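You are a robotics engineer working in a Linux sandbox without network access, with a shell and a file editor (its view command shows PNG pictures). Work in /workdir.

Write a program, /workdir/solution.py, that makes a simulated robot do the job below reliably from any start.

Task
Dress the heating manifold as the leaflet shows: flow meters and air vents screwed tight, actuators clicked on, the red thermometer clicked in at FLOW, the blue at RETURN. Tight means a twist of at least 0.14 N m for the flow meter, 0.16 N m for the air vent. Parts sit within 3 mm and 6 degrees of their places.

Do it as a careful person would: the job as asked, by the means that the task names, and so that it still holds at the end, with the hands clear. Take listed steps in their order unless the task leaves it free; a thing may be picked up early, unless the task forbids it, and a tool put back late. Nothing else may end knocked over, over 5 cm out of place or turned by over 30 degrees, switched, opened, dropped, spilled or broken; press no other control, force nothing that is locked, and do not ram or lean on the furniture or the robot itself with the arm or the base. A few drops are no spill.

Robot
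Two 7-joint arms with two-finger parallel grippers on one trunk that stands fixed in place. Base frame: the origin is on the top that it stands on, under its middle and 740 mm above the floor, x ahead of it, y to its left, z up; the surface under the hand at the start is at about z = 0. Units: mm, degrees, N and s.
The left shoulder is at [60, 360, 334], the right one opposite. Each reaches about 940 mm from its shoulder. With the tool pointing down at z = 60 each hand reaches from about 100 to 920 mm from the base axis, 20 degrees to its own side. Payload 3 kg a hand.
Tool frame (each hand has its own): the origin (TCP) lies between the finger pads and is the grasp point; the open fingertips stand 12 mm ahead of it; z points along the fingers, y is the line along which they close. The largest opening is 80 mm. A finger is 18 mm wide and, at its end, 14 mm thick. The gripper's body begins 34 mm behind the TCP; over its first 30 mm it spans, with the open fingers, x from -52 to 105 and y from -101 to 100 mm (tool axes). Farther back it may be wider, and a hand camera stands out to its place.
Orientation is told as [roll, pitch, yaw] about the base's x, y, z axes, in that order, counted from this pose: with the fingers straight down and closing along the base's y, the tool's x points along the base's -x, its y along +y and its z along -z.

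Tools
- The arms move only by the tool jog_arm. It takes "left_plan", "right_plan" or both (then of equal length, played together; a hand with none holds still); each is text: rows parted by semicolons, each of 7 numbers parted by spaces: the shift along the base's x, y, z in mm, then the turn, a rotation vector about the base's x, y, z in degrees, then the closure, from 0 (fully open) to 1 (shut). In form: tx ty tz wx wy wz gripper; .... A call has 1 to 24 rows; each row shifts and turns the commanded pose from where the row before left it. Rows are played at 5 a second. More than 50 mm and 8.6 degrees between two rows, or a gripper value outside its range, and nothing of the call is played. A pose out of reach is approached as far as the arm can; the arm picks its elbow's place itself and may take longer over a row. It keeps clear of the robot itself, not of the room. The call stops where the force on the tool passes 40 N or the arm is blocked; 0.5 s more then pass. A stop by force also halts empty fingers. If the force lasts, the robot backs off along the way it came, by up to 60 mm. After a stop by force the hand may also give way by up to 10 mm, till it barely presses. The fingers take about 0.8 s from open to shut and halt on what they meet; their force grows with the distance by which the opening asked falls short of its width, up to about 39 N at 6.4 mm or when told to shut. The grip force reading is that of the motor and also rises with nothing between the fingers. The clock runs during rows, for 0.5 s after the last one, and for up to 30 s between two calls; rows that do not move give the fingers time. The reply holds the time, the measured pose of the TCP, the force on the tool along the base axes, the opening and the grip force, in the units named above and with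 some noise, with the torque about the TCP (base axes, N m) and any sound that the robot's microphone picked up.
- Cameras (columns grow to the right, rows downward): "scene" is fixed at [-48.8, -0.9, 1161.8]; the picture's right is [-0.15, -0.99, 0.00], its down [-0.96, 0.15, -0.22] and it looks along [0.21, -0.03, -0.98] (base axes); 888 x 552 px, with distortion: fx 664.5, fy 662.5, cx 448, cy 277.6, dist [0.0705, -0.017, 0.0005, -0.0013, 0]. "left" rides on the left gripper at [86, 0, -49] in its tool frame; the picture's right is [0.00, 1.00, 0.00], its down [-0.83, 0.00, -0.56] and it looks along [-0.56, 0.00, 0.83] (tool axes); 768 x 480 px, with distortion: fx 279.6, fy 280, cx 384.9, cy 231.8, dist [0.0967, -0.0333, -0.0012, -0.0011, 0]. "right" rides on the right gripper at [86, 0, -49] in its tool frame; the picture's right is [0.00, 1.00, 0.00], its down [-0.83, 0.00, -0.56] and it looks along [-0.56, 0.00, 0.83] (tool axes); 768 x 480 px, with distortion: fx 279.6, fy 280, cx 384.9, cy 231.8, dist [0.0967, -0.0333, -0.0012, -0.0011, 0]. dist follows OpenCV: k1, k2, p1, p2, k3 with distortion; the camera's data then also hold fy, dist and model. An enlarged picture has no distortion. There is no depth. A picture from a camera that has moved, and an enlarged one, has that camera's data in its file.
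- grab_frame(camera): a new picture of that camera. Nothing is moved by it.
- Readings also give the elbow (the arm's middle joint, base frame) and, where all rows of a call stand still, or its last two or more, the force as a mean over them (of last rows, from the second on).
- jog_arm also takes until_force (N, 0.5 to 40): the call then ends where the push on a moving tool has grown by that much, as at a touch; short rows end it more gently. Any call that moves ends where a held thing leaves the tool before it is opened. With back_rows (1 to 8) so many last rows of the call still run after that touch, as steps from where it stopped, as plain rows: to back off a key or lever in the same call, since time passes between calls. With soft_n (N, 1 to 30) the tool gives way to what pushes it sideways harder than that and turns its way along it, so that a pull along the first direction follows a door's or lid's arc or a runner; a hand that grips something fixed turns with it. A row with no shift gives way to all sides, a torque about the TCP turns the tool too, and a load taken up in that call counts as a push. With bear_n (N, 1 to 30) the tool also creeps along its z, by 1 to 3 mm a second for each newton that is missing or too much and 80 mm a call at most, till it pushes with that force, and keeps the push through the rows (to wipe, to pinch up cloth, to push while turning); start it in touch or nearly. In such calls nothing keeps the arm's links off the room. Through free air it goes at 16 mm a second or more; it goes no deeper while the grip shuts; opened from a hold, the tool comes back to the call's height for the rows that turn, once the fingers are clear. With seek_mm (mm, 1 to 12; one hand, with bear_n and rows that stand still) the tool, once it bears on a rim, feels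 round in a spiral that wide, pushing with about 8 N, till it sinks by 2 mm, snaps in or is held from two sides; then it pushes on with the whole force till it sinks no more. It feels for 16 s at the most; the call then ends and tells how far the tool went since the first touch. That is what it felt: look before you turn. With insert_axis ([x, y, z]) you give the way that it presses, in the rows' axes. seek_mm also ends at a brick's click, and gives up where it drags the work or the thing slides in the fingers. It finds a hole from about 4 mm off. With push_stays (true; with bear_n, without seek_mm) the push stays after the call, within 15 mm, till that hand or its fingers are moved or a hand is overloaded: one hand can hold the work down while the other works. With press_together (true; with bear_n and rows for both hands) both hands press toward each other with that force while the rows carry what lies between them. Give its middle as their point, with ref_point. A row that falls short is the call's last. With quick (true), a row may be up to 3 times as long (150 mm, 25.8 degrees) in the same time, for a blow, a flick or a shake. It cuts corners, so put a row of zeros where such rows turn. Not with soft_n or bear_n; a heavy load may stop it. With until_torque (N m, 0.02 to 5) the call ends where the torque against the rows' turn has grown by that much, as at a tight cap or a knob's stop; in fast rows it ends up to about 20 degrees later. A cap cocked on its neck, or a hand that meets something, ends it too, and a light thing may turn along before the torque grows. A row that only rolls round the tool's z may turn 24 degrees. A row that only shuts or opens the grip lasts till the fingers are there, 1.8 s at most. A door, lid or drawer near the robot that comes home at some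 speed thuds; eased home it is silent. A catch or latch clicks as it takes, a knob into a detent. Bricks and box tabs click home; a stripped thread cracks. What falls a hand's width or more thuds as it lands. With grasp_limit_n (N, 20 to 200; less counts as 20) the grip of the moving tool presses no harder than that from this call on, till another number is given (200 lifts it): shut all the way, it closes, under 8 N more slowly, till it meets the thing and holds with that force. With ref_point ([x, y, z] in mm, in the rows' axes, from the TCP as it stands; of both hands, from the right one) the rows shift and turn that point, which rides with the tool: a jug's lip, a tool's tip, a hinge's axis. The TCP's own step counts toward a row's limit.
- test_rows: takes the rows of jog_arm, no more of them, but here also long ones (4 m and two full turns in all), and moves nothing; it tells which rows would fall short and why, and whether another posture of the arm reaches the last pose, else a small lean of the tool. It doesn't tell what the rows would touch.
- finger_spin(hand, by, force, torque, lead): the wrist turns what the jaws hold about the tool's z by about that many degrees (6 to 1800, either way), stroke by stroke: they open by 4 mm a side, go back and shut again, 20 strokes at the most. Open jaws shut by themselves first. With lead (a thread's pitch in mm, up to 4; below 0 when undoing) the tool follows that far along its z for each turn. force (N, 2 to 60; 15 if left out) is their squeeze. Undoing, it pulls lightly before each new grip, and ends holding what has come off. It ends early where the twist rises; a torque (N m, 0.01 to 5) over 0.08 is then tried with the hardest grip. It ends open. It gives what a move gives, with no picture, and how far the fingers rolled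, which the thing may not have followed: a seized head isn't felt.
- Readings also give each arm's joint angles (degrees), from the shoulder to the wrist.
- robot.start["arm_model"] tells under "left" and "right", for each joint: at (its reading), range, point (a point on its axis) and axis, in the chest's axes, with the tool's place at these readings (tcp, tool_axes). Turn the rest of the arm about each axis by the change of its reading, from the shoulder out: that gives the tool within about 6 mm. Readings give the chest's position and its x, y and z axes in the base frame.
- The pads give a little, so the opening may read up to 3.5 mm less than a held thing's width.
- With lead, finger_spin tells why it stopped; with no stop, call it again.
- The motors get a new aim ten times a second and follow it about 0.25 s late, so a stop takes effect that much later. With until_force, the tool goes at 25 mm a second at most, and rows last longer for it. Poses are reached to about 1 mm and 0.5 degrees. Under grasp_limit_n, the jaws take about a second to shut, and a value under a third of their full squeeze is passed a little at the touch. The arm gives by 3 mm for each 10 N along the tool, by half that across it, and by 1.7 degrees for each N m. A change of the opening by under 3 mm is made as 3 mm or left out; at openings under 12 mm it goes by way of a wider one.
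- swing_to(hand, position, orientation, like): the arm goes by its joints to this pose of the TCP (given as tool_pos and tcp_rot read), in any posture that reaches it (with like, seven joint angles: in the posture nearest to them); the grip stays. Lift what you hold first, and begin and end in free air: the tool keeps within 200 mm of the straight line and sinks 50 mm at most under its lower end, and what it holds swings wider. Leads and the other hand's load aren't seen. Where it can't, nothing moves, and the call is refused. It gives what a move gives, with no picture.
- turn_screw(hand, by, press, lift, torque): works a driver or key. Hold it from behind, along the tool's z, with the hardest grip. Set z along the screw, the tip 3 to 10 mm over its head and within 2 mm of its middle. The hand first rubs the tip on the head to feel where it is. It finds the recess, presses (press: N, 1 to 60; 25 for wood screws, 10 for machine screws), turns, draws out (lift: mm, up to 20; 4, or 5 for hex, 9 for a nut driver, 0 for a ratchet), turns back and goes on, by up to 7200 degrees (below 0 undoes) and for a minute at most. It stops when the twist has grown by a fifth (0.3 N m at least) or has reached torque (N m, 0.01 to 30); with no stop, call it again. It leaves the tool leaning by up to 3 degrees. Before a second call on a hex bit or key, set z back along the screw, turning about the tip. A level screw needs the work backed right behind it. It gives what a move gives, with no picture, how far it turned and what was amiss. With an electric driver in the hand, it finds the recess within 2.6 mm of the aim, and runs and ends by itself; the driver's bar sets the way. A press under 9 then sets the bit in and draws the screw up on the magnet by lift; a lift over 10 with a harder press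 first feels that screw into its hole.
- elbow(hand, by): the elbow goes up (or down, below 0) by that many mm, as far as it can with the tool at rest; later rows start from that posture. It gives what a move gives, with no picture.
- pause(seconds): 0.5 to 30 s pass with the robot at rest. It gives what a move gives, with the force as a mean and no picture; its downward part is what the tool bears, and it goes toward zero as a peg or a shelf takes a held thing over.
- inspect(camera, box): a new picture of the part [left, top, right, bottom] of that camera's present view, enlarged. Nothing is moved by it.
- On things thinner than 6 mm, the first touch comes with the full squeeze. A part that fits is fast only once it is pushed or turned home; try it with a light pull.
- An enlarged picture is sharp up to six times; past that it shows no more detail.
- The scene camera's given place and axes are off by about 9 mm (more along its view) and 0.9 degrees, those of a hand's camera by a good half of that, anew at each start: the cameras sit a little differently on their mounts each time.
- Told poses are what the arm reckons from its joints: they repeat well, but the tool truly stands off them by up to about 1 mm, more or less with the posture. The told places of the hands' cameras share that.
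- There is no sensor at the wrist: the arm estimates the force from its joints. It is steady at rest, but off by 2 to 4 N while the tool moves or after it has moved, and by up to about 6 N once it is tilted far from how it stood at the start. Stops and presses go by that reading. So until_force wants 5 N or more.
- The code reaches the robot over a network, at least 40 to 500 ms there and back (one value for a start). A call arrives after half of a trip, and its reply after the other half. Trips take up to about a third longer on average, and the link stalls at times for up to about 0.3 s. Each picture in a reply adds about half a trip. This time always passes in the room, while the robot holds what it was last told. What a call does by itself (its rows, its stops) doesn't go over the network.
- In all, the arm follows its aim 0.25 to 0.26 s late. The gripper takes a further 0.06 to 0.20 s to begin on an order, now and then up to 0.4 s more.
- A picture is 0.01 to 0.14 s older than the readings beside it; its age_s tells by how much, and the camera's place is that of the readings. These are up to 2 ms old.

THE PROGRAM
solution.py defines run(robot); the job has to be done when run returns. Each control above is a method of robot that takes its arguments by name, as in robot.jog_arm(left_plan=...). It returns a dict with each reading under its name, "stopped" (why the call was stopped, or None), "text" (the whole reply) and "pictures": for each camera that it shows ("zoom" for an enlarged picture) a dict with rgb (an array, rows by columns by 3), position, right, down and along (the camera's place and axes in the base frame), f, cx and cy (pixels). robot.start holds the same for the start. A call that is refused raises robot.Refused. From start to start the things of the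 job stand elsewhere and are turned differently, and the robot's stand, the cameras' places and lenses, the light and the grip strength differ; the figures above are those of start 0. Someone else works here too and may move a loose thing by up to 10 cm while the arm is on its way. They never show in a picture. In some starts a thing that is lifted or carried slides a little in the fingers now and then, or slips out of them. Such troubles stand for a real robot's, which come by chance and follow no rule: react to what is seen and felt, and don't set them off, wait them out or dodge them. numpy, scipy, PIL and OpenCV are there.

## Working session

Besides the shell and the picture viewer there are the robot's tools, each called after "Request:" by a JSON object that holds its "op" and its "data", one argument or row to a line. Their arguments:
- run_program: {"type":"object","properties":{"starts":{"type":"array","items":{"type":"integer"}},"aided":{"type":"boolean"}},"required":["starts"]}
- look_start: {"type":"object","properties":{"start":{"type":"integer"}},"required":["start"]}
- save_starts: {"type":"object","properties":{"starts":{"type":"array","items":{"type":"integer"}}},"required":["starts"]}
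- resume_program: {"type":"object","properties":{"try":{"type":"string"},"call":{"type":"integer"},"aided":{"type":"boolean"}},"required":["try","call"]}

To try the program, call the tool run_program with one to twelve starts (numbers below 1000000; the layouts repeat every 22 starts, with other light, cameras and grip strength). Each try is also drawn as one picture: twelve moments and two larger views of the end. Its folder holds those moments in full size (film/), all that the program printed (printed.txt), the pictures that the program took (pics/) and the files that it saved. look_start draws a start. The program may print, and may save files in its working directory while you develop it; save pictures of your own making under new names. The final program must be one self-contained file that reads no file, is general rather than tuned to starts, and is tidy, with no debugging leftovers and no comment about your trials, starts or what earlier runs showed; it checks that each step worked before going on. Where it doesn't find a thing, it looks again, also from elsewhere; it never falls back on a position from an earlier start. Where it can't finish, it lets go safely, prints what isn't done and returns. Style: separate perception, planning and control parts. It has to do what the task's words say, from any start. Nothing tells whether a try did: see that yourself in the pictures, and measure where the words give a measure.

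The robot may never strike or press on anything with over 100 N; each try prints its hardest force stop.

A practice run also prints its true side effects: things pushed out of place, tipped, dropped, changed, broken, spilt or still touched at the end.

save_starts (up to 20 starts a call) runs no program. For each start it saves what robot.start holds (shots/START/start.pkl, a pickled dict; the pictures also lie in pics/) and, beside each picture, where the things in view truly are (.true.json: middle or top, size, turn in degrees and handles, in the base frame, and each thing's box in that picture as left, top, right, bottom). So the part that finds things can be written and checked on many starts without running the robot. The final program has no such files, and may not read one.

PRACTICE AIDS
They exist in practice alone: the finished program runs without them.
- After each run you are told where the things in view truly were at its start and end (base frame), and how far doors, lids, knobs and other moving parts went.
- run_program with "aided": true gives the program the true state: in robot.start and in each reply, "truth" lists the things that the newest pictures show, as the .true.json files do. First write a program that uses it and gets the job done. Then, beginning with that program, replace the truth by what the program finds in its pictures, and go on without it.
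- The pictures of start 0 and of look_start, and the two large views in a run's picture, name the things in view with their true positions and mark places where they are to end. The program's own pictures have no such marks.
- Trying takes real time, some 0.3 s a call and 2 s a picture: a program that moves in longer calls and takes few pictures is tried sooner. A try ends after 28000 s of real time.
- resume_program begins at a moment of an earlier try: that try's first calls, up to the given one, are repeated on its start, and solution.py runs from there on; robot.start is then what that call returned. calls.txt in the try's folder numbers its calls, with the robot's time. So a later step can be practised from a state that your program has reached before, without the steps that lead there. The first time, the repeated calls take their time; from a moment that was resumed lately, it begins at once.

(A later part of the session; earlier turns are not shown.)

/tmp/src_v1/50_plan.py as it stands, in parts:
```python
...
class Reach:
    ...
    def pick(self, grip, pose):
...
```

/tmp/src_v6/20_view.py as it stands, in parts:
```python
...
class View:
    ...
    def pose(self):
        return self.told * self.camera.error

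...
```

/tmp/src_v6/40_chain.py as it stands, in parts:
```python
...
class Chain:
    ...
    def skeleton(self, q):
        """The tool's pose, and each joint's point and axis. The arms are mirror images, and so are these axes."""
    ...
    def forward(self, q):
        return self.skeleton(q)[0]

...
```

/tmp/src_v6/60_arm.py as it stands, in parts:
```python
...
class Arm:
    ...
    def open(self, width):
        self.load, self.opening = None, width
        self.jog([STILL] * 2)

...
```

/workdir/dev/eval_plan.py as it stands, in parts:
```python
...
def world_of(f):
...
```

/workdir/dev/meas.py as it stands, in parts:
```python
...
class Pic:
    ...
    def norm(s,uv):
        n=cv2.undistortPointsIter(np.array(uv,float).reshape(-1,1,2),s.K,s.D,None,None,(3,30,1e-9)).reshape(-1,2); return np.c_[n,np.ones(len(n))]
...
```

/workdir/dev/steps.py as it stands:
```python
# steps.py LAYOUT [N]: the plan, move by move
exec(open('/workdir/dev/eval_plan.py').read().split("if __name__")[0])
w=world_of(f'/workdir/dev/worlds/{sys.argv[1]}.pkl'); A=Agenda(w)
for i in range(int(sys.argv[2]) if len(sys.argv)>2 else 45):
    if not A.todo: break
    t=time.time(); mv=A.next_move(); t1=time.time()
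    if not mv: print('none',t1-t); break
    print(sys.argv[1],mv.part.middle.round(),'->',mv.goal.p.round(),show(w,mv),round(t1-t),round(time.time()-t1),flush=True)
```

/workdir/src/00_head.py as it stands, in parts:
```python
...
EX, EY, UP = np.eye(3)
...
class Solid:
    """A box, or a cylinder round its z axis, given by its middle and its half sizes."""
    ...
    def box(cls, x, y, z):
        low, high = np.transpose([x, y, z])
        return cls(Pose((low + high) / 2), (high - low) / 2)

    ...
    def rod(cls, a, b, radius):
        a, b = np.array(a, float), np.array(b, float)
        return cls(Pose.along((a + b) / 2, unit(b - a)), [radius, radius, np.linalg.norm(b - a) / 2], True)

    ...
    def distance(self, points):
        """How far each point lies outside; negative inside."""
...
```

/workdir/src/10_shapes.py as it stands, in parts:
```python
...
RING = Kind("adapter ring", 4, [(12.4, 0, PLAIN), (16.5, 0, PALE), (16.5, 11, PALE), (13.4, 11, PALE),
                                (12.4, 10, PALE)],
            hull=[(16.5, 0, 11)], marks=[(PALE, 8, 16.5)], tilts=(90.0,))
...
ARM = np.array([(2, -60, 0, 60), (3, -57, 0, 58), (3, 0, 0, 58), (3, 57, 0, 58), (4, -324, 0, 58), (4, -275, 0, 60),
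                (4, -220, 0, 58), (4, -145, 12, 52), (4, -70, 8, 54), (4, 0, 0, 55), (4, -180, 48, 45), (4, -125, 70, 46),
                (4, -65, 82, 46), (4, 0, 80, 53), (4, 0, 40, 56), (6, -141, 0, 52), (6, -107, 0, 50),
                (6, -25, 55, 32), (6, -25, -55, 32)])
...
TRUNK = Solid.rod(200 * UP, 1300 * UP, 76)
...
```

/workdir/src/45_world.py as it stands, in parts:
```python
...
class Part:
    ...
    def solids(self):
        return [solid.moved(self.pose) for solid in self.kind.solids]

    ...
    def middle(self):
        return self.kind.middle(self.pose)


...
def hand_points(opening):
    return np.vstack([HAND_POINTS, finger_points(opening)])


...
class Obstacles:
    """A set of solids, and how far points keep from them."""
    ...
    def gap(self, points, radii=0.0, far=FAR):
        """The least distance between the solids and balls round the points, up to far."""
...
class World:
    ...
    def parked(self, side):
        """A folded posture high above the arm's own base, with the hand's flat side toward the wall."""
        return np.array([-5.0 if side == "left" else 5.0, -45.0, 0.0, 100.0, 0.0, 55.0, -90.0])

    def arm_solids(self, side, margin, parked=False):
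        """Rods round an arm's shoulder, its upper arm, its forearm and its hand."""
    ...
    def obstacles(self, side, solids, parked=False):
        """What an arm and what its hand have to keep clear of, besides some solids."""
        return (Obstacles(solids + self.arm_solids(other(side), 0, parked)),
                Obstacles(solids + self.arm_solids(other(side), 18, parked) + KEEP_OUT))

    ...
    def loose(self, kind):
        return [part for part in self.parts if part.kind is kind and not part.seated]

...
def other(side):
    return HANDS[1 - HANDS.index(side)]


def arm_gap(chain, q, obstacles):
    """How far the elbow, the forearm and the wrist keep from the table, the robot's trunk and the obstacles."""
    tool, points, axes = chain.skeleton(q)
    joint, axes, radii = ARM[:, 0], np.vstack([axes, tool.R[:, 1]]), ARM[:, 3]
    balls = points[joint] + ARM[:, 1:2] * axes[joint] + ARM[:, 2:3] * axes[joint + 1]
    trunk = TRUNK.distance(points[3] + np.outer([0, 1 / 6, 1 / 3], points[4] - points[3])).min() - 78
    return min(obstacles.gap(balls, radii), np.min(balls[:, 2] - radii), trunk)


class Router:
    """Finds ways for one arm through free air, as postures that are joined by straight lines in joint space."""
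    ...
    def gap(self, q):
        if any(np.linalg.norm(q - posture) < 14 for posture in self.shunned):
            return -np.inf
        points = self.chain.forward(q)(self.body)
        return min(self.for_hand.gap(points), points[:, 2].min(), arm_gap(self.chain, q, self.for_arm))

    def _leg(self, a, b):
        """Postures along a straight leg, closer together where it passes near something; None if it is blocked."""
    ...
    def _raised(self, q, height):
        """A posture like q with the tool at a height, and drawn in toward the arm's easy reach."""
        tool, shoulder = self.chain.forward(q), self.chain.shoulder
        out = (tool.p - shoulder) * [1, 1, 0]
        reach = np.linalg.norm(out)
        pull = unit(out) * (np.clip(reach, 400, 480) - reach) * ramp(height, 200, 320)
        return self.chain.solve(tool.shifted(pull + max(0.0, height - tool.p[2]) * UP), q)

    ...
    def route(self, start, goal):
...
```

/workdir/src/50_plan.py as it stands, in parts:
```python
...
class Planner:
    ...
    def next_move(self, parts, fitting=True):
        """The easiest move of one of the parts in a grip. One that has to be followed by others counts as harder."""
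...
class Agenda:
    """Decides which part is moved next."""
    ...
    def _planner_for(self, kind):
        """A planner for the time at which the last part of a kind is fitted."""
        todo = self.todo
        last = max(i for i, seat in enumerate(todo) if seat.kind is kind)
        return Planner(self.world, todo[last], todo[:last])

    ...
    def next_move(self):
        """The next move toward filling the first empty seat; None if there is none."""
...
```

```bash
cd /workdir && cat src/10_shapes.py; ls runs | tail -40
```

```text
# ======================================================================================
# What the things look like
# ======================================================================================

BRASS, RED, BLUE, PALE, PLAIN = range(5)


class Lathe:
    """A solid of revolution. Its outline lists (radius, height, colour of the face that follows),
    from the underside outward, up the wall and inward across the top."""

    CELL = 0.2

    def __init__(self, outline):
        self.rh = np.array([corner[:2] for corner in outline], float)
        self.colours = np.array([corner[2] for corner in outline])
        self.radius, self.height = self.rh.max(0)
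        self.core = np.zeros((int(self.height / self.CELL) + 8, int(self.radius / self.CELL) + 8), np.uint8)
        cv2.fillPoly(self.core, [np.int32(np.round(self.rh / self.CELL + [0, 3]))], 1)
        self.core = cv2.erode(self.core, np.ones((3, 3), np.uint8))
        self.step = np.roll(self.rh, -1, 0) - self.rh
        self.length = np.linalg.norm(self.step, axis=1)
        self.normal = unit(self.step[:, ::-1] * [1, -1])

    def middle(self, pose):
        return pose.at(self.height / 2)

    def _in_sight(self, points, eye):
        """Which points the solid itself does not hide; all in its own frame."""
        reach = np.arange(0.8, np.hypot(self.height, 2 * self.radius), 1.3)
        probe = points[:, None] + unit(eye - points)[:, None] * reach[:, None]
        col = np.clip(np.hypot(probe[..., 0], probe[..., 1]) / self.CELL + 0.5, 0, self.core.shape[1] - 1)
        row = np.clip(probe[..., 2] / self.CELL + 3.5, 0, self.core.shape[0] - 1)
        return ~self.core[row.astype(int), col.astype(int)].any(1)

    @staticmethod
    def _points(r, h, phi):
        return np.stack(np.broadcast_arrays(r * np.cos(phi), r * np.sin(phi), h), -1).reshape(-1, 3)

    def edges(self, pose, eye, spacing):
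        """Points and tangents of the rims and the silhouette that are seen from eye."""
        eye = pose.local(eye)
        toward, away = np.arctan2(eye[1], eye[0]), max(np.hypot(*eye[:2]), 1e-6)
        points, tangents = [], []
        for (r, h), (dr, dh), (nr, nh), length in zip(self.rh, self.step, self.normal, self.length):
            if r > 0:
                count = max(8, int(2 * np.pi * r / spacing))
                phi = toward + 2 * np.pi * np.arange(count) / count
                points.append(self._points(r, h, phi))
                tangents.append(self._points(1.0, 0.0, phi + np.pi / 2))
            grazing = (nr * r - nh * (eye[2] - h)) / (nr * away) if nr > 0.1 else 2
            if abs(grazing) < 1 and r + dr > 0:
                count = max(1, int(length / spacing))
                t = (np.arange(count) + 0.5) / count
                for phi in toward + np.arccos(grazing) * np.array([1, -1]):
                    points.append(self._points(r + t * dr, h + t * dh, phi))
                    tangents.append(self._points(np.full(count, dr / length), dh / length, phi))
        points, tangents = np.vstack(points), np.vstack(tangents)
        seen = self._in_sight(points, eye)
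        return pose(points[seen]), tangents[seen] @ pose.R.T

    def skin(self, pose, eye, spacing):
        """Points on the coloured faces that are seen from eye, their colours and their apparent areas."""
        eye = pose.local(eye)
        points, colours, areas = [], [], []
        for (r, h), (dr, dh), (nr, nh), length, colour in zip(self.rh, self.step, self.normal, self.length,
                                                              self.colours):
            if colour == PLAIN or r + dr / 2 <= 0:
                continue
            rows, count = max(1, int(length / spacing)), max(8, int(2 * np.pi * (r + dr / 2) / spacing))
            t, phi = grid((np.arange(rows) + 0.5) / rows, 2 * np.pi * np.arange(count) / count).T
            face = self._points(r + t * dr, h + t * dh, phi)
            facing = np.sum(self._points(nr, nh, phi) * unit(eye - face), 1)
            front = facing > 0.25
            points.append(face[front])
            colours.append(np.full(front.sum(), colour))
            areas.append((facing * length / rows * 2 * np.pi * (r + t * dr) / count)[front])
        points = np.vstack(points)
        seen = self._in_sight(points, eye)
        return pose(points[seen]), np.concatenate(colours)[seen], np.concatenate(areas)[seen]


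class Kind(Lathe):
    """One sort of part. Besides standing on its foot it may rest with its axis at the given tilts, the likeliest first.
    It is searched for by its marks: a colour, the height at which there is most of it and its radius there."""

    def __init__(self, name, count, outline, hull, marks, tilts):
        super().__init__(outline)
        self.name, self.count, self.marks, self.tilts = name, count, marks, tilts
        self.grey = marks[0][0] == PALE
        self.solids = [Solid.rod(low * UP, high * UP, radius) for radius, low, high in hull]

    def resting(self, place, heading=0.0, tilt=0.0):
        """The pose with the middle of the part over a place, and its lowest point at the level of that place."""
        axis = direction(heading, tilt)
        foot = np.array(place, float) - axis * self.height / 2
        foot[2] = place[2] + np.max(self.rh @ [np.hypot(*axis[:2]), -axis[2]])
        return Pose.along(foot, axis)

    def settled(self, tilt):
        """The tilt at which the part comes to rest when it is let go at a tilt."""
        return min((0.0, *self.tilts), key=lambda rest: abs(rest - tilt))


def thermometer(name, colour):
    return Kind(name, 1, [(0, 0, PLAIN), (4, 0, PALE), (4, 18, colour), (20, 18, colour), (20, 30.5, colour),
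                          (18.5, 32, colour), (16.5, 32, PALE), (0, 32, PLAIN)],
                hull=[(4, 0, 18), (20, 18, 32)], marks=[(colour, 28, 20)], tilts=(48.4, 90.0, 180.0))


METER = Kind("flow meter", 4, [(0, 12, PLAIN), (8.5, 12, PLAIN), (8.5, 0, BRASS), (12, 0, BRASS), (12, 20, BRASS),
                               (10, 22, BRASS), (8, 22, PALE), (8, 34.7, PLAIN), (8, 38, PALE), (8, 54, PALE),
                               (6, 56, PALE), (0, 56, PLAIN)],
             hull=[(12, 0, 22), (8, 22, 56)], marks=[(BRASS, 11, 12)], tilts=(96.7,))
VENT = Kind("air vent", 2, [(0, 12, PLAIN), (9, 12, PLAIN), (9, 0, BRASS), (13.5, 0, BRASS), (13.5, 14, BRASS),
                            (16, 16.3, BRASS), (16, 42, BRASS), (13, 46, BRASS), (5, 46, PLAIN), (5, 54, PLAIN),
                            (0, 54, PLAIN)],
            hull=[(16, 0, 46), (5, 46, 54)], marks=[(BRASS, 24, 16)], tilts=(90.0,))
COLLAR = Kind("locking collar", 4, [(12.6, 0, PLAIN), (17, 0, RED), (17, 16, RED), (13.8, 16, RED), (12.6, 14.8, RED)],
              hull=[(17, 0, 16)], marks=[(RED, 12, 17)], tilts=(90.0,))
RING = Kind("adapter ring", 4, [(12.4, 0, PLAIN), (16.5, 0, PALE), (16.5, 11, PALE), (13.4, 11, PALE),
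                                (12.4, 10, PALE)],
            hull=[(16.5, 0, 11)], marks=[(PALE, 8, 16.5)], tilts=(90.0,))
ACTUATOR = Kind("actuator", 4, [(0, 19, PLAIN), (17, 19, PLAIN), (17, 1.5, PLAIN), (18.5, 0, PALE), (20.5, 0, PALE),
                                (20.5, 46, PALE), (18, 50, PALE), (10.3, 50, BLUE), (10.3, 53, BLUE), (0, 53, PLAIN)],
                hull=[(20.5, 0, 50), (10, 50, 53)], marks=[(PALE, 25, 20.5), (BLUE, 52, 6)], tilts=(90.0, 180.0))
DIALS = RED_DIAL, BLUE_DIAL = thermometer("red thermometer", RED), thermometer("blue thermometer", BLUE)
KINDS = (METER, VENT, COLLAR, RED_DIAL, BLUE_DIAL, RING, ACTUATOR)


def stud(radius, height, chamfer):
    return Lathe([(0, 0, PLAIN), (radius, 0, BRASS), (radius, height - chamfer, BRASS),
                  (radius - chamfer, height, BRASS), (0, height, PLAIN)])


class Manifold:
    """The manifold and what stands with it, in a frame on the table under the first RETURN valve."""

    BAR, FLOW, RETURN = 66.5, 90.0, 0.0
    BOARD, RACK = Solid.box((-41, 131), (-255, 110), (-50, 10)), Solid.box((164, 194), (-42, 62), (-50, 24))
    CIRCUITS, VENT_END, WELL_END = (0.0, -50.0, -100.0, -150.0), -215.0, 69.0
    METER_STUD, VENT_STUD, VALVE = stud(7.75, 10.4, 1), stud(8.5, 10.4, 1), stud(12, 12.5, 1.5)
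    WELL = Lathe([(4.4, 0, PLAIN), (9, 0, BRASS), (9, 19.6, BRASS), (5.85, 19.6, PLAIN), (4.4, 18.2, PLAIN)])
    MIDDLE = np.array([45.0, -70.0, BAR])

    def __init__(self, pose):
        self.pose = pose

    def on_bar(self, bar, y, height=0.0):
        return self.pose * Pose([bar, y, self.BAR + height])

    @property
    def fittings(self):
        """The turned brass fittings on the bars, each with its pose."""
        rows = [(self.METER_STUD, self.FLOW, y) for y in self.CIRCUITS]
        rows += [(self.VALVE, self.RETURN, y) for y in self.CIRCUITS]
        for bar in (self.FLOW, self.RETURN):
            rows += [(self.VENT_STUD, bar, self.VENT_END), (self.WELL, bar, self.WELL_END)]
        return [(shape, self.on_bar(bar, y)) for shape, bar, y in rows]

    @cached_property
    def bars(self):
        """The bars and their ball valves, with the room under them."""
        return [solid.moved(self.pose) for bar in (self.FLOW, self.RETURN)
                for solid in (Solid.box((bar - 16, bar + 16), (-233, 101), (10, self.BAR)),
                              Solid.box((bar - 19, bar + 19), (40, 101), (10, self.BAR - 2)))]

    @cached_property
    def solids(self):
        """Bars, brackets, board, the thermometers' rack, the two walls of the corner and the next workplace."""
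        brackets = [Solid.box((-24, 114), (y - 8, y + 8), (10, 34)) for y in (32, -182)]
        bounds = [Solid.box((451, 900), (-900, 1500), (-50, 2000)), Solid.box((-900, 900), (-1200, -671), (-50, 2000)),
                  Solid.box((-400, 460), (790, 1500), (-50, 300))]
        return self.bars + [solid.moved(self.pose) for solid in (*brackets, self.BOARD, self.RACK, *bounds)]

    def ground(self, point):
        """The place under a point where a part would rest: on the board, in a hole of the rack or on the table."""
        local = self.pose.local([[*point[:2], 0]])
        level = 10.0 if self.BOARD.distance(local)[0] < 0 else 6.0 if self.RACK.distance(local)[0] < 0 else 0.0
        return np.array([*point[:2], level])

    def on_table(self, points):
        """Which points lie over the table between the robot's stand and the walls."""
        x, y, _ = np.moveaxis(self.pose.local(points), -1, 0)
        return (points[..., 0] > -20) & (x < 456) & (y > -676) & (y < 780)


class Leaflet:
    """The sloping sheet and its props, in a frame at the middle of its foot with z up the slope."""

    width, height = 420.0, 308.0
    USUAL = Pose([234, -44, 0], turn(30 * EY))
    SHEET = Solid.box((-2, 6), (-width / 2 - 5, width / 2 + 5), (-10, height + 4))
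    PROPS = Solid.box((0, 150), (-width / 2 + 75, width / 2 - 75), (-90, height))
    ANYWHERE = Solid.box((-20, 150), (-365, 365), (-90, height + 15))
    FOOT, RULES = grid([0], span(width / 2 - 10, 15), [0]), grid([0], [-201, 0, 201], np.arange(15, 90, 8))


# The gripper in its tool frame, and the robot's own stand in the base frame.
HAND_CAMERA = Pose([86, 0, -49], np.column_stack([EY, unit([-0.827, 0, -0.562]), unit([-0.562, 0, 0.827])]))
HAND = [Solid.box((-21, 21), (-101, 101), (-108, -34)), Solid.box((-52, -21), (-23, 23), (-82, -45)),
        Solid.box((-13, 13), (-13, 13), (-25, 2)).moved(HAND_CAMERA),
        Solid.box((21, 87), (-13, 13), (-108, -64)), Solid.rod([0, 0, -108], [0, 0, -210], 50)]
STAND = [Solid.rod([0, 0, -50], [0, 0, 60], 48), Solid.box((-60, 65), (-24, 24), (60, 130)),
         Solid.rod([0, 0, 130], [0, 0, 1300], 30),
         *(solid.moved(Pose([60, y, 0])) for y in (360, -360)
           for solid in (Solid.box((-155, 28), (-95, 95), (-50, 20)), Solid.box((-155, 0), (-75, 75), (0, 130)),
                         Solid.rod(-50 * UP, 70 * UP, 74), Solid.rod(70 * UP, 400 * UP, 64)))]
# Balls that cover an arm from the elbow to the hand: a joint, the way from its point along its own axis and along
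# the next one (after the last, the tool's y), and a radius. The forearm ends in a blade that stands out to one side.
ARM = np.array([(2, -60, 0, 60), (3, -57, 0, 58), (3, 0, 0, 58), (3, 57, 0, 58), (4, -324, 0, 58), (4, -275, 0, 60),
                (4, -220, 0, 58), (4, -145, 12, 52), (4, -70, 8, 54), (4, 0, 0, 55), (4, -180, 48, 45), (4, -125, 70, 46),
                (4, -65, 82, 46), (4, 0, 80, 53), (4, 0, 40, 56), (6, -141, 0, 52), (6, -107, 0, 50),
                (6, -25, 55, 32), (6, -25, -55, 32)])
# The room into which the robot does not let an elbow go, and that round the arms' bases which it bars to a hand.
TRUNK = Solid.rod(200 * UP, 1300 * UP, 76)
KEEP_OUT = [Solid.rod([60, y, -50], [60, y, top], radius) for y in (360, -360) for top, radius in ((95, 101), (440, 95))]


def fingers(opening):
    half = opening / 2
    return [Solid.box((-x, x), sorted((side * half, side * (half + thick))), z)
            for side in (1, -1)
            for x, thick, z in ((9, 15, (-6, 12)), (10, 18, (-14, -6)), (10, 22, (-23, -14)), (11, 27, (-34, -23)))]



028_start43
029_start23
030_start23
031_start23
032_start23
033_start23
034_start23
035_start26
035_start27
035_start35
036_start26
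037_start45
037_start48
037_start49
037_start57
038_start49
039_start44
039_start46
039_start47
039_start50
039_start51
040_start46
041_start44
041_start50
041_start52
041_start53
041_start54
042_start54
043_start54
044_start55
044_start56
044_start58
044_start59
044_start60
045_start58
046_start58
047_start58
048_start58
049_start58
050_start61
```

```bash
cd /workdir && export OMP_NUM_THREADS=1 OPENBLAS_NUM_THREADS=1 && cat > /tmp/d1.py <<'E'
exec(open('/workdir/dev/eval_plan.py').read().split("if __name__")[0])
w=world_of('/workdir/dev/worlds/1.pkl'); A=Agenda(w)
P=A._planner_for(RING); part=w.loose(RING)[0]; seat=P.seat
r=P.then('left',part); q=np.array([ 73.,  31.,   0., 116.,  -0.,  33., -55.])
tool, points, axes = r.chain.skeleton(q)
joint, axes, radii = ARM[:, 0], np.vstack([axes, tool.R[:, 1]]), ARM[:, 3]
balls = points[joint] + ARM[:, 1:2] * axes[joint] + ARM[:, 2:3] * axes[joint + 1]
print(points)
print(TRUNK.distance(points[3] + np.outer([0, 1 / 6, 1 / 3], points[4] - points[3]))-78)
D=np.array([s.distance(balls)-radii for s in r.for_arm.solids])
for i in np.argsort(D.min(1))[:4]:
    s=r.for_arm.solids[i]; print(i,len(D),s.pose.p,s.half,D[i].min(),D[i].argmin(),balls[D[i].argmin()])
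E
python3 /tmp/d1.py
```

```text
[[  60.1   360.    333.9 ]
 [  60.1   360.    333.9 ]
 [ 107.74  204.36  604.76]
 [ 128.31  136.72  562.29]
 [ 209.76 -129.47  285.2 ]
 [ 209.76 -129.47  285.2 ]
 [ 235.51 -213.59  178.16]]
[33.5 15.3  8.7]
70 74 [  60.1 -360.   333.9] [ 50.  50. 112.] 49.780649132232526 13 [ 133.26 -152.87  285.2 ]
2 74 [  0.   0. 715.] [ 30.  30. 585.] 52.922134388181604 3 [ 73.8  120.05 562.28]
54 74 [ 325.36 -214.6   105.5 ] [ 8.  8. 17.] 62.341148292936296 17 [ 278.85 -247.45  203.16]
58 74 [ 235.4  -279.65  116.5 ] [5. 5. 4.] 64.13509359050641 17 [ 278.85 -247.45  203.16]
```

```bash
cd /workdir && export OMP_NUM_THREADS=1 OPENBLAS_NUM_THREADS=1 && python3 - <<'E'
import sys; sys.path.insert(0,'dev'); from sub import *
sub('src/45_world.py','''    trunk = TRUNK.distance(points[3] + np.outer([0, 1 / 6, 1 / 3], points[4] - points[3])).min() - 78
    return min(obstacles.gap(balls, radii), np.min(balls[:, 2] - radii), trunk)''','''    forearm = points[3] + np.outer([0, 1 / 6, 1 / 3], points[4] - points[3])
    return min(obstacles.gap(balls, radii), *balls[:, 2] - radii, *TRUNK.distance(forearm) - [78, 78, 70])''')
E
(timeout 550 python3 dev/steps.py 1 > /tmp/s1.txt 2>&1 &) ; timeout 550 python3 dev/steps.py 18 > /tmp/s18.txt 2>&1; cat /tmp/s1.txt /tmp/s18.txt
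```

```text
1 [ 139. -133.    8.] -> [380. 300.   0.]  Rc^15(1.6,0.1) 6 1
1 [ 121. -250.    6.] -> [ 104. -220.    0.]  Lr^DRAG[-17.  30.](4.1,3.3) 10 0
1 [ 217. -391.   26.] -> [580. 250.   0.]  Ra^-15(3.3,0.1) 6 0
1 [ 104. -220.    6.] -> [480. 450.   0.]  Lr^-25 1 0
1 [294.  89.  28.] -> [325. -65.  66.]  Lm 0 0
1 [257. 192.  11.] -> [230. 200.   0.]  Rm^72 1 0
1 [230. 200.  28.] -> [ 325. -115.   66.]  Rm 0 0
1 [354. 108.  11.] -> [380. 550.   0.]  Lm^72 0 0
1 [380. 550.  28.] -> [ 325. -165.   66.]  Lm 0 0
1 [227.  87.  11.] -> [210. 130.  14.]  Rm~P9 10 0
1 [230. 150.  11.] -> [530. 350.   0.]  Rm^72 8 0
1 [530. 350.  28.] -> [ 325. -215.   66.]  Lm 0 0
1 [ 404. -194.   27.] -> [ 325. -280.   66.]  Lv 1 0
1 [ 416. -284.   27.] -> [ 235. -280.   66.]  Lv 0 0
1 [465. 212.   8.] -> [325. -65.  72.]  Lc 1 0
1 [338. 180.   8.] -> [ 325. -115.   72.]  Rc 1 0
1 [380. 300.   8.] -> [ 325. -165.   72.]  Rc 1 0
18 [367. 297.  28.] -> [375.  35.  66.]  Rm 2 0
18 [276. 205.  11.] -> [ 352. -500.   14.]  Rm~-90 8 0
18 [ 380. -500.   11.] -> [ 380. -500.    0.]  Rm^72 0 0
18 [ 380. -500.   28.] -> [375. -15.  66.]  Rm 0 0
18 [378. 190.  11.] -> [ 458. -500.   14.]  Rm~110s20 4 0
18 [ 430. -500.   11.] -> [ 430. -500.    0.]  Rm^72 0 0
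18 [ 430. -500.   28.] -> [375. -65.  66.]  Rm 0 0
18 [135. 170.  11.] -> [ 458. -500.   14.]  Rm~130 3 0
18 [ 430. -500.   11.] -> [ 430. -500.    0.]  Rm^72 0 0
18 [ 430. -500.   28.] -> [ 375. -115.   66.]  Rm 0 0
18 [ 473. -191.   16.] -> [453. 450.  16.]  Lv~P9 2 0
18 [480. 450.  16.] -> [480. 450.   0.]  Lv^70 0 0
18 [480. 450.  27.] -> [ 375. -180.   66.]  Lv 0 0
18 [ 453. -106.   16.] -> [453. 450.  16.]  Lv~P9 2 0
18 [480. 450.  16.] -> [480. 450.   0.]  Lv^70 0 0
18 [480. 450.  27.] -> [ 285. -180.   66.]  Lv 0 0
18 [441. 267.   8.] -> [375.  35.  72.]  Lc 1 0
18 [353. 371.   8.] -> [375. -15.  72.]  Rc 1 0
18 [542. 234.   8.] -> [375. -65.  72.]  Lc 0 0
18 [ 42. 200.   8.] -> [480. 300.   0.]  Lc^55!R1 1 6
18 [480. 300.   8.] -> [ 375. -115.   72.]  Lc 0 0
18 [466.   7.  22.] -> [375. 104.  68.]  LT 0 0
18 [440. 121.  16.] -> [285. 104.  68.]  LT15 0 0
18 [ 416. -271.    6.] -> [285.  35.  66.]  Rr 1 0
18 [ 172. -231.    6.] -> [285. -15.  66.]  Lr 0 0
18 [ 182. -137.    6.] -> [285. -65.  66.]  Lr 0 0
18 [194. -74.   6.] -> [480. 300.   0.]  Lr^15 1 0
18 [480. 300.   6.] -> [ 285. -115.   66.]  Lr 0 0
18 [ 451. -332.   26.] -> [285.  35.  66.]  Ra 0 0
18 [ 351. -322.   20.] -> [480. 300.   0.]  La^70 0 0
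18 [480. 300.  26.] -> [285. -15.  66.]  La 0 0
18 [ 530. -387.   20.] -> [ 454. -450.   20.]  Ra~-90 9 0
18 [ 480. -450.   20.] -> [ 480. -500.    0.]  Ra^70 0 0
18 [ 480. -500.   26.] -> [285. -65.  66.]  Ra 0 0
18 [ 209. -306.   20.] -> [ 506. -450.   24.]  Ra~143 1 0
18 [ 480. -450.   20.] -> [ 480. -500.    0.]  Ra^70 1 0
18 [ 480. -500.   26.] -> [ 285. -115.   66.]  Ra 0 0
```

```bash
cd /workdir && export OMP_NUM_THREADS=1 OPENBLAS_NUM_THREADS=1 && sleep 20; tail -12 /tmp/s1.txt; cat > /tmp/d18.py <<'E'
exec(open('/workdir/dev/eval_plan.py').read().split("if __name__")[0])
w=world_of('/workdir/dev/worlds/18.pkl'); A=Agenda(w)
for s in A.seats[:9]:
    L=[p for p in w.loose(s.kind) if np.linalg.norm(p.middle[:2]-[42,200])>20]; p=L[0]; p.pose=s.pose; p.seated=True; s.part=p
mv=A.next_move(); print(mv.side,mv.grip,mv.pick.cost,mv.pick.joints,mv.pick.tool.p,mv.pick.tool.axis, mv.pick.rise)
R=Router(w,mv.side,hand_points(round(mv.pick.opening))); q=mv.pick.joints
pts=R.chain.forward(q)(R.body); print(R.gap(q), R.for_hand.gap(pts), arm_gap(R.chain,q,R.for_arm))
for h in (150,200,280,380):
    r=R._raised(q,h); print(h,r, None if r is None else (R.gap(r), R._leg(r,q) is not None, R._leg(w.parked(mv.side),r) is not None))
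print(R.route(w.parked(mv.side),q))
E
python3 /tmp/d18.py
```

```text
1 [430. 250.   8.] -> [ 325. -215.   72.]  Lc 1 0
1 [416. -92.  22.] -> [325.   4.  68.]  LT 0 0
1 [428.  40.  16.] -> [235.   4.  68.]  LT 0 0
1 [480. 450.   6.] -> [235. -65.  66.]  Lr 1 0
1 [ 380. -490.    6.] -> [ 235. -115.   66.]  Rr(0.3,3.2) 1 0
1 [ 109. -496.    6.] -> [380. 200.   0.]  Rr^55 8 1
1 [380. 200.   6.] -> [ 235. -165.   66.]  Lr 1 0
1 [  82. -137.    6.] -> [380. 200.   0.]  Rr^-15 4 0
1 [380. 200.   6.] -> [ 235. -215.   66.]  Lr 0 0
1 [580. 250.  26.] -> [235. -65.  66.]  La 0 0
1 [ 293. -433.   26.] -> [ 280. -400.    0.]  Ra^35 7 0
1 [ 280. -400.   26.] -> [ 235. -115.   66.]  La 1 0
left Grip(width=34, height=16.3, tilt=55, ahead=np.float64(3.635028454959812), release=0.0, skew=0.0, roll=0.0, risk=0.0) 0.564172748865337 [116.64   6.28  -0.32 164.28 -21.5   63.71  -4.25] [ 39.83 197.74  18.38] [ 0.63  0.53 -0.57] 65.0
20.03934449522984 20.03934449522984 27.83541186369071
150 [117.83  -9.35  -0.04 165.89 -18.53  77.04  -8.88] (np.float64(27.839286628437605), True, False)
200 [118.55 -19.47   0.21 165.09 -17.25  87.56 -11.88] (np.float64(27.838473329391448), True, False)
280 [114.41  -4.13  -2.05 135.05 -22.78  99.98 -20.75] (np.float64(-27.193116326241594), False, False)
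380 [115.7    2.08  -4.58 112.58 -25.62 114.35 -28.88] (np.float64(-29.39401910806571), False, False)
None
```

```bash
cd /workdir && export OMP_NUM_THREADS=1 OPENBLAS_NUM_THREADS=1 && tail -4 /tmp/s1.txt; cat >> /tmp/d18.py <<'E'
r=R._raised(q,200); a=w.parked(mv.side)
def parts(q):
    pts=R.chain.forward(q)(R.body); return np.round([R.for_hand.gap(pts), arm_gap(R.chain,q,R.for_arm)]), R.chain.forward(q).p.round()
for t in np.linspace(0,1,11): print(t,parts(a+(r-a)*t))
for j in range(118,0,-10):
    x=r.copy(); x[0]=j; print(j,parts(x), R._leg(a,x) is not None)
E
python3 /tmp/d18.py | tail -24
```

```text
1 [ 280. -400.   26.] -> [ 235. -115.   66.]  La 1 0
1 [ 381. -388.   20.] -> [330. 150.   0.]  Ra^70 6 0
1 [330. 150.  26.] -> [ 235. -165.   66.]  La 0 0
1 [ 504. -399.   20.] -> [ 454. -500.   20.]  Ra~P5 12 0
None
0.0 (array([60., 60.]), array([385., 389., 916.]))
0.1 (array([60., 60.]), array([436., 315., 829.]))
0.2 (array([60., 60.]), array([452., 228., 737.]))
0.30000000000000004 (array([60., 60.]), array([431., 143., 644.]))
0.4 (array([60., 60.]), array([379.,  73., 554.]))
0.5 (array([60., 60.]), array([306.,  29., 468.]))
0.6000000000000001 (array([60., 23.]), array([224.,  16., 390.]))
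0.7000000000000001 (array([ 20., -24.]), array([147.,  34., 323.]))
0.8 (array([-27., -46.]), array([ 86.,  77., 268.]))
0.9 (array([-27., -32.]), array([ 49., 136., 227.]))
1.0 (array([32., 28.]), array([ 40., 198., 200.]))
118 (array([32., 27.]), array([ 41., 198., 200.])) False
108 (array([ -2., -11.]), array([ 70., 197., 200.])) False
98 (array([ -7., -53.]), array([ 98., 201., 200.])) False
88 (array([ 18., -18.]), array([125., 210., 200.])) True
78 (array([32., 34.]), array([150., 224., 200.])) True
68 (array([32., 52.]), array([172., 241., 200.])) True
58 (array([32., 60.]), array([191., 263., 200.])) True
48 (array([32., 60.]), array([206., 287., 200.])) True
38 (array([32., 60.]), array([217., 313., 200.])) True
28 (array([32., 60.]), array([222., 341., 200.])) True
18 (array([32., 60.]), array([223., 370., 200.])) True
8 (array([32., 60.]), array([219., 398., 200.])) True
```

```bash
cd /workdir && export OMP_NUM_THREADS=1 OPENBLAS_NUM_THREADS=1 && python3 - <<'E'
import sys; sys.path.insert(0,'dev'); from sub import *
sub('src/10_shapes.py','''# The room into which the robot does not let an elbow go, and that round the arms' bases which it bars to a hand.
TRUNK = Solid.rod(200 * UP, 1300 * UP, 76)
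''','''# The room into which the robot does not let an elbow go, that behind its stand to which no way leads a wrist,
# and that round the arms' bases which it bars to a hand.
TRUNK = Solid.rod(200 * UP, 1300 * UP, 76)
BEHIND = Solid.box((-900, -40), (-130, 130), (0, 430))
''')
sub('src/45_world.py','Obstacles(solids + self.arm_solids(other(side), 0, parked)),','Obstacles(solids + self.arm_solids(other(side), 0, parked) + [BEHIND]),')
E
python3 /tmp/d18.py | head -8; tail -3 /tmp/s1.txt
```

```text
left Grip(width=34, height=16.3, tilt=55, ahead=np.float64(3.635028454959812), release=0.0, skew=0.0, roll=0.0, risk=0.0) 1.06093440059059 [ 72.1    4.94  -1.12 166.71  28.52  62.3    4.75] [ 44.39 197.74  18.38] [-0.63  0.53 -0.57] 65.0
18.161696606990944 18.161696606990944 26.902729951890336
150 [ 70.32 -11.81  -1.56 168.75  23.83  75.6   11.5 ] (np.float64(18.1583505750052), True, True)
200 [ 69.18 -22.65  -1.81 168.09  21.85  86.32  15.75] (np.float64(18.15731419405917), True, True)
280 [ 75.32  -7.71   1.01 139.61  29.31  96.25  26.25] (np.float64(-25.632038120916448), False, True)
380 [ 77.56  -2.2    0.48 118.47  32.27 108.95  35.75] (np.float64(-10.751502347408163), False, True)
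[array([ 55.44, -26.79,  -1.48, 155.48,  17.8 ,  80.52,  -3.83]), array([ 69.18, -22.65,  -1.81, 168.09,  21.85,  86.32,  15.75]), array([ 72.1 ,   4.94,  -1.12, 166.71,  28.52,  62.3 ,   4.75])]
0.0 (array([60., 60.]), array([385., 389., 916.]))
1 [ 504. -399.   20.] -> [ 454. -500.   20.]  Ra~P5 12 0
1 [ 480. -500.   20.] -> [330. 150.   0.]  Ra^70 7 0
1 [330. 150.  26.] -> [ 235. -215.   66.]  La 0 0
```

```bash
cd /workdir && export OMP_NUM_THREADS=1 OPENBLAS_NUM_THREADS=1 && rm -rf /tmp/src_v7 && cp -r src /tmp/src_v7 && (SRC=/tmp/src_v7 nohup python3 dev/eval_plan.py > /tmp/eval7.txt 2>&1 &); cat dev/log.py dev/t_job.py; cat dev/lg.sh dev/L; ls dev; ls dev/hook.py dev/resume.json
```

```text
# ---------------- development only ----------------
import pickle,time,os,json
np.set_printoptions(precision=1,suppress=True,linewidth=200)
LOG=open('log.txt','w'); NC=[0]; STATE={}
def log(*a): print(f'[{NC[0]}]',*a,file=LOG,flush=True)
_call=Link.__call__
def spy(self,name,**k):
    NC[0]+=1
    try: r=_call(self,name,**k)
    except Trouble as e:
        NC[0]-=1; log('REFUSED',name,k.get('hand'),k.get('position'),k.get('like'),'from',self.readings.get(str(k.get('hand'))+'_joint angles')); raise
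    if r.get('truth'): STATE['truth']=r['truth']
    opts={a:b for a,b in k.items() if a not in('left_plan','right_plan','position','orientation','like','hand','camera','box','insert_axis')}
    if 'time' in r:
        sd=k.get('hand') or ('left' if 'left_plan' in k else 'right')
        notes=[l for l in r['text'].split('\n') if l.strip() and not l.startswith(('left_','right_','time','chest','truth','stops so far','head pan')) and 'joints allow' not in l]
        if opts or r.get('stopped') or notes or 1: log('*' if opts or notes else ' ',name,sd[0],opts or '','t=%.0f'%r['time'],np.array(r[sd+'_tool_pos']),'F',np.array(r[sd+'_wrist_force']),'w',r[sd+'_grip_width'],'q7',r[sd+'_joint angles'][6],'T',r[sd+'_torque'][2],' | '.join(notes)[:400])
    return r
Link.__call__=spy
def wrap(name,fmt):
    f=globals()[name]
    def g(*a,**k):
        r=f(*a,**k); log(' ',name,fmt(a,r)); STATE.setdefault('seen',[]).append((NC[0],name,a,r)); dump_seen(name,a,r); return r
    globals()[name]=g
def dump_seen(name,a,r):
    v=a[0][0] if isinstance(a[0],list) else a[0]; shape=a[1]; P=r[0] if isinstance(r,tuple) else a[2].shifted(r)
    im=(255*(v.rgb/255.)**.8).astype('u1').copy(); px,seen=v.look(shape.edges(P,v.pose.p,1.5)[0])
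    for u in px[seen]: cv2.circle(im,(int(u[0]*16),int(u[1]*16)),22,(0,255,0),-1,cv2.LINE_AA,4)
    cv2.imwrite(f'o{NC[0]:04d}_{name[7:]}.jpg',im[::-1,::-1,::-1]); STATE['seen'].clear()
wrap('locate_resting',lambda a,r:f'{a[1].name} d={a[1].middle(r[0])-a[1].middle(a[2])} ang={angle_between(r[0].axis,a[2].axis):.1f} s={r[1]:.2f}')
wrap('locate_held',lambda a,r:f'd={(a[1].middle(r[0])-a[1].middle(a[2]))@a[3].R} ang={turn_vector(turn_onto(a[2].axis,r[0].axis))@a[3].R} s={r[1]:.2f}')
wrap('locate_guide',lambda a,r:f'd={r}')
wrap('locate_fitted',lambda a,r:f'{a[1].name} d={r[0].p-a[2].p} ang={angle_between(r[0].axis,UP):.1f} s={r[1]:.2f}')
KN={k.name:k for k in KINDS}
def save_state(c,seats=()):
    w=c.world; P=lambda p:(p.p,p.R)
    pickle.dump(dict(manifold=P(w.manifold.pose),leaflet=P(w.leaflet),parts=[(p.kind.name,*P(p.pose)) for p in w.parts],seated=[p.seated for p in w.parts],perched=[p.perched for p in w.parts],
      seats=[w.parts.index(s.part) if s.part in w.parts else None for s in seats],
      cams={h:(a.camera.error.p,a.camera.error.R,a.camera.table,*P(a.manifold.pose)) for h,a in c.arms.items()}),open('world.pkl' if not os.path.exists('world.pkl') else f'state{NC[0]:04d}.pkl','wb'))
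def resumed(robot):
    """a crew in the state named in dev/resume.json"""
    if 'arm_model' in robot.start and robot.start['time']==0: return None,None
    R=json.load(open('/workdir/dev/resume.json')); s0=pickle.load(open(f"/workdir/shots/{R['start']%22}/start.pkl",'rb')); D=pickle.load(open('/workdir/runs/'+R['state'],'rb'))
    for k in ('arm_model','chest position','chest axes'): robot.start.setdefault(k,s0[k])
    robot.start['pictures']=s0['pictures'] if 'left' not in robot.start.get('pictures',{}) else robot.start['pictures']; NC[0]=R['call']
    c=Crew(robot); w=c.world; w.manifold=Manifold(Pose(*D['manifold'])); w.leaflet=Pose(*D['leaflet']); w.surveyed=True
    w.parts=[Part(KN[n],Pose(p,Q),s) for (n,p,Q),s in zip(D['parts'],D.get('seated',[False]*30))]
    for h,a in c.arms.items():
        e=D['cams'][h]; a.camera.error=Pose(*e[:2]); a.camera.table=e[2]; a.manifold=Manifold(Pose(*e[3:]))
    for p,x in zip(w.parts,D.get('perched',[])): p.perched=x
    seats=leaflet_steps(w.manifold)
    for s,i in zip(seats,D.get('seats',[])): s.part=None if i is None else w.parts[i]
    return c,seats
def truth_near(name,p):
    L=[t for t in STATE.get('truth',[]) if name in t['name']]
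    return min(L,key=lambda t:np.linalg.norm(np.array(t['centre'][:2])-p[:2])) if L else None
_om=outline_match
def outline_match(*a):
    r=_om(*a); log('CALIB',round(r,2),a[0][0].camera.error.p); return r
import traceback
_carry=Job._carry_out
def carry(self,mv):
    save_state(self.crew,self.agenda.seats); g=mv.grip
    log('MOVE',mv.seat.name if mv.seat else mv.part.kind.name+(' ^' if mv.goal.axis[2]>.8 else ' ~'),mv.side,f'h{g.height:g} t{g.tilt:g} s{g.skew:g} r{g.roll:g}' if isinstance(g,Grip) else 'hook' if isinstance(g,Hook) else f'pinch{g.above}',mv.part.middle,f'tilt {angle_between(mv.part.pose.axis,UP):.0f}','->',mv.part.kind.middle(mv.goal),f'cost {mv.pick.cost:.1f} {mv.put.cost:.1f} cpu {time.process_time():.0f}')
    _carry(self,mv)
Job._carry_out=carry
_T=Trouble.__init__
def _ti(self,*a): _T(self,*a); log('TROUBLE',*a)
Trouble.__init__=_ti
_rc=Crew._recount
def rc(self,*a,**k):
    old=list(self.world.parts); _rc(self,*a,**k)
    d=lambda p:(p.kind.name,p.middle.round().tolist(),round(angle_between(p.pose.axis,UP)))
    log('RECOUNT gone',[d(p) for p in old if p not in self.world.parts],'new',[d(p) for p in self.world.parts if p not in old] if old else len(self.world.parts),'missing',[k.name for k in self.world.missing()],f'cpu {time.process_time():.0f}')
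Crew._recount=rc
if os.path.exists('/workdir/dev/hook.py'): exec(open('/workdir/dev/hook.py').read())
def run(robot):
    c,seats=resumed(robot); job=Job(robot)
    try:
        if c is None: job.work()
        else:
            job.crew,job.world=c,c.world; job.agenda=Agenda(c.world); job.agenda.seats=seats
            while job.agenda.todo: job._fill(job.agenda.todo[0])
    except Trouble as t: print('Giving up',t); log(traceback.format_exc())
    try: job.let_go(); job.withdraw()
    except Trouble as t: print('withdraw',t)
    job.report(); print('calls',NC[0],'t',job.crew.link.readings['time'],'cpu',round(time.process_time()))
#!/bin/bash
# lg.sh RUN [pattern] : the gist of a run's log
grep -E "${2:-MOVE|TROUBLE|TIGHT|RECOUNT|REFUSED|stopped|heard}" /workdir/runs/$1*/log.txt | sed -E 's/; the commanded pose.*//; s/np.float64//g' | cut -c1-${3:-200}
#!/bin/bash
awk -v a=$2 -v b=$3 '{n=substr($1,2)+0} n>=a&&n<=b' /workdir/runs/$1*/log.txt | sed -E 's/; the commanded pose.*//; s/np.float64//g' | grep -v REFUSED| cut -c1-${4:-190}
L
base.py
cal.py
cal2.py
cands.py
collect.py
cover.py
cover2.py
d_left0.npy
d_left0b.npy
eval_find.py
eval_held.py
eval_plan.py
fit0.py
fit_manifold.py
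held_cases.py
jm.py
lathe_tmp.py
lg.sh
log.py
meas.py
mk.sh
mont.py
off.py
ortho.py
overlay_fix.py
resume.json
see.py
shape_fit.py
slips.py
st.py
steps.py
sub.py
t_j.py
t_job.py
t_mech.py
t_pos.py
t_survey.py
t_x.py
t_x2.py
t_x_tight.py
tight.py
why.py
why2.py
worlds
x_base.py
dev/resume.jsonls: cannot access 'dev/hook.py': No such file or directory
```

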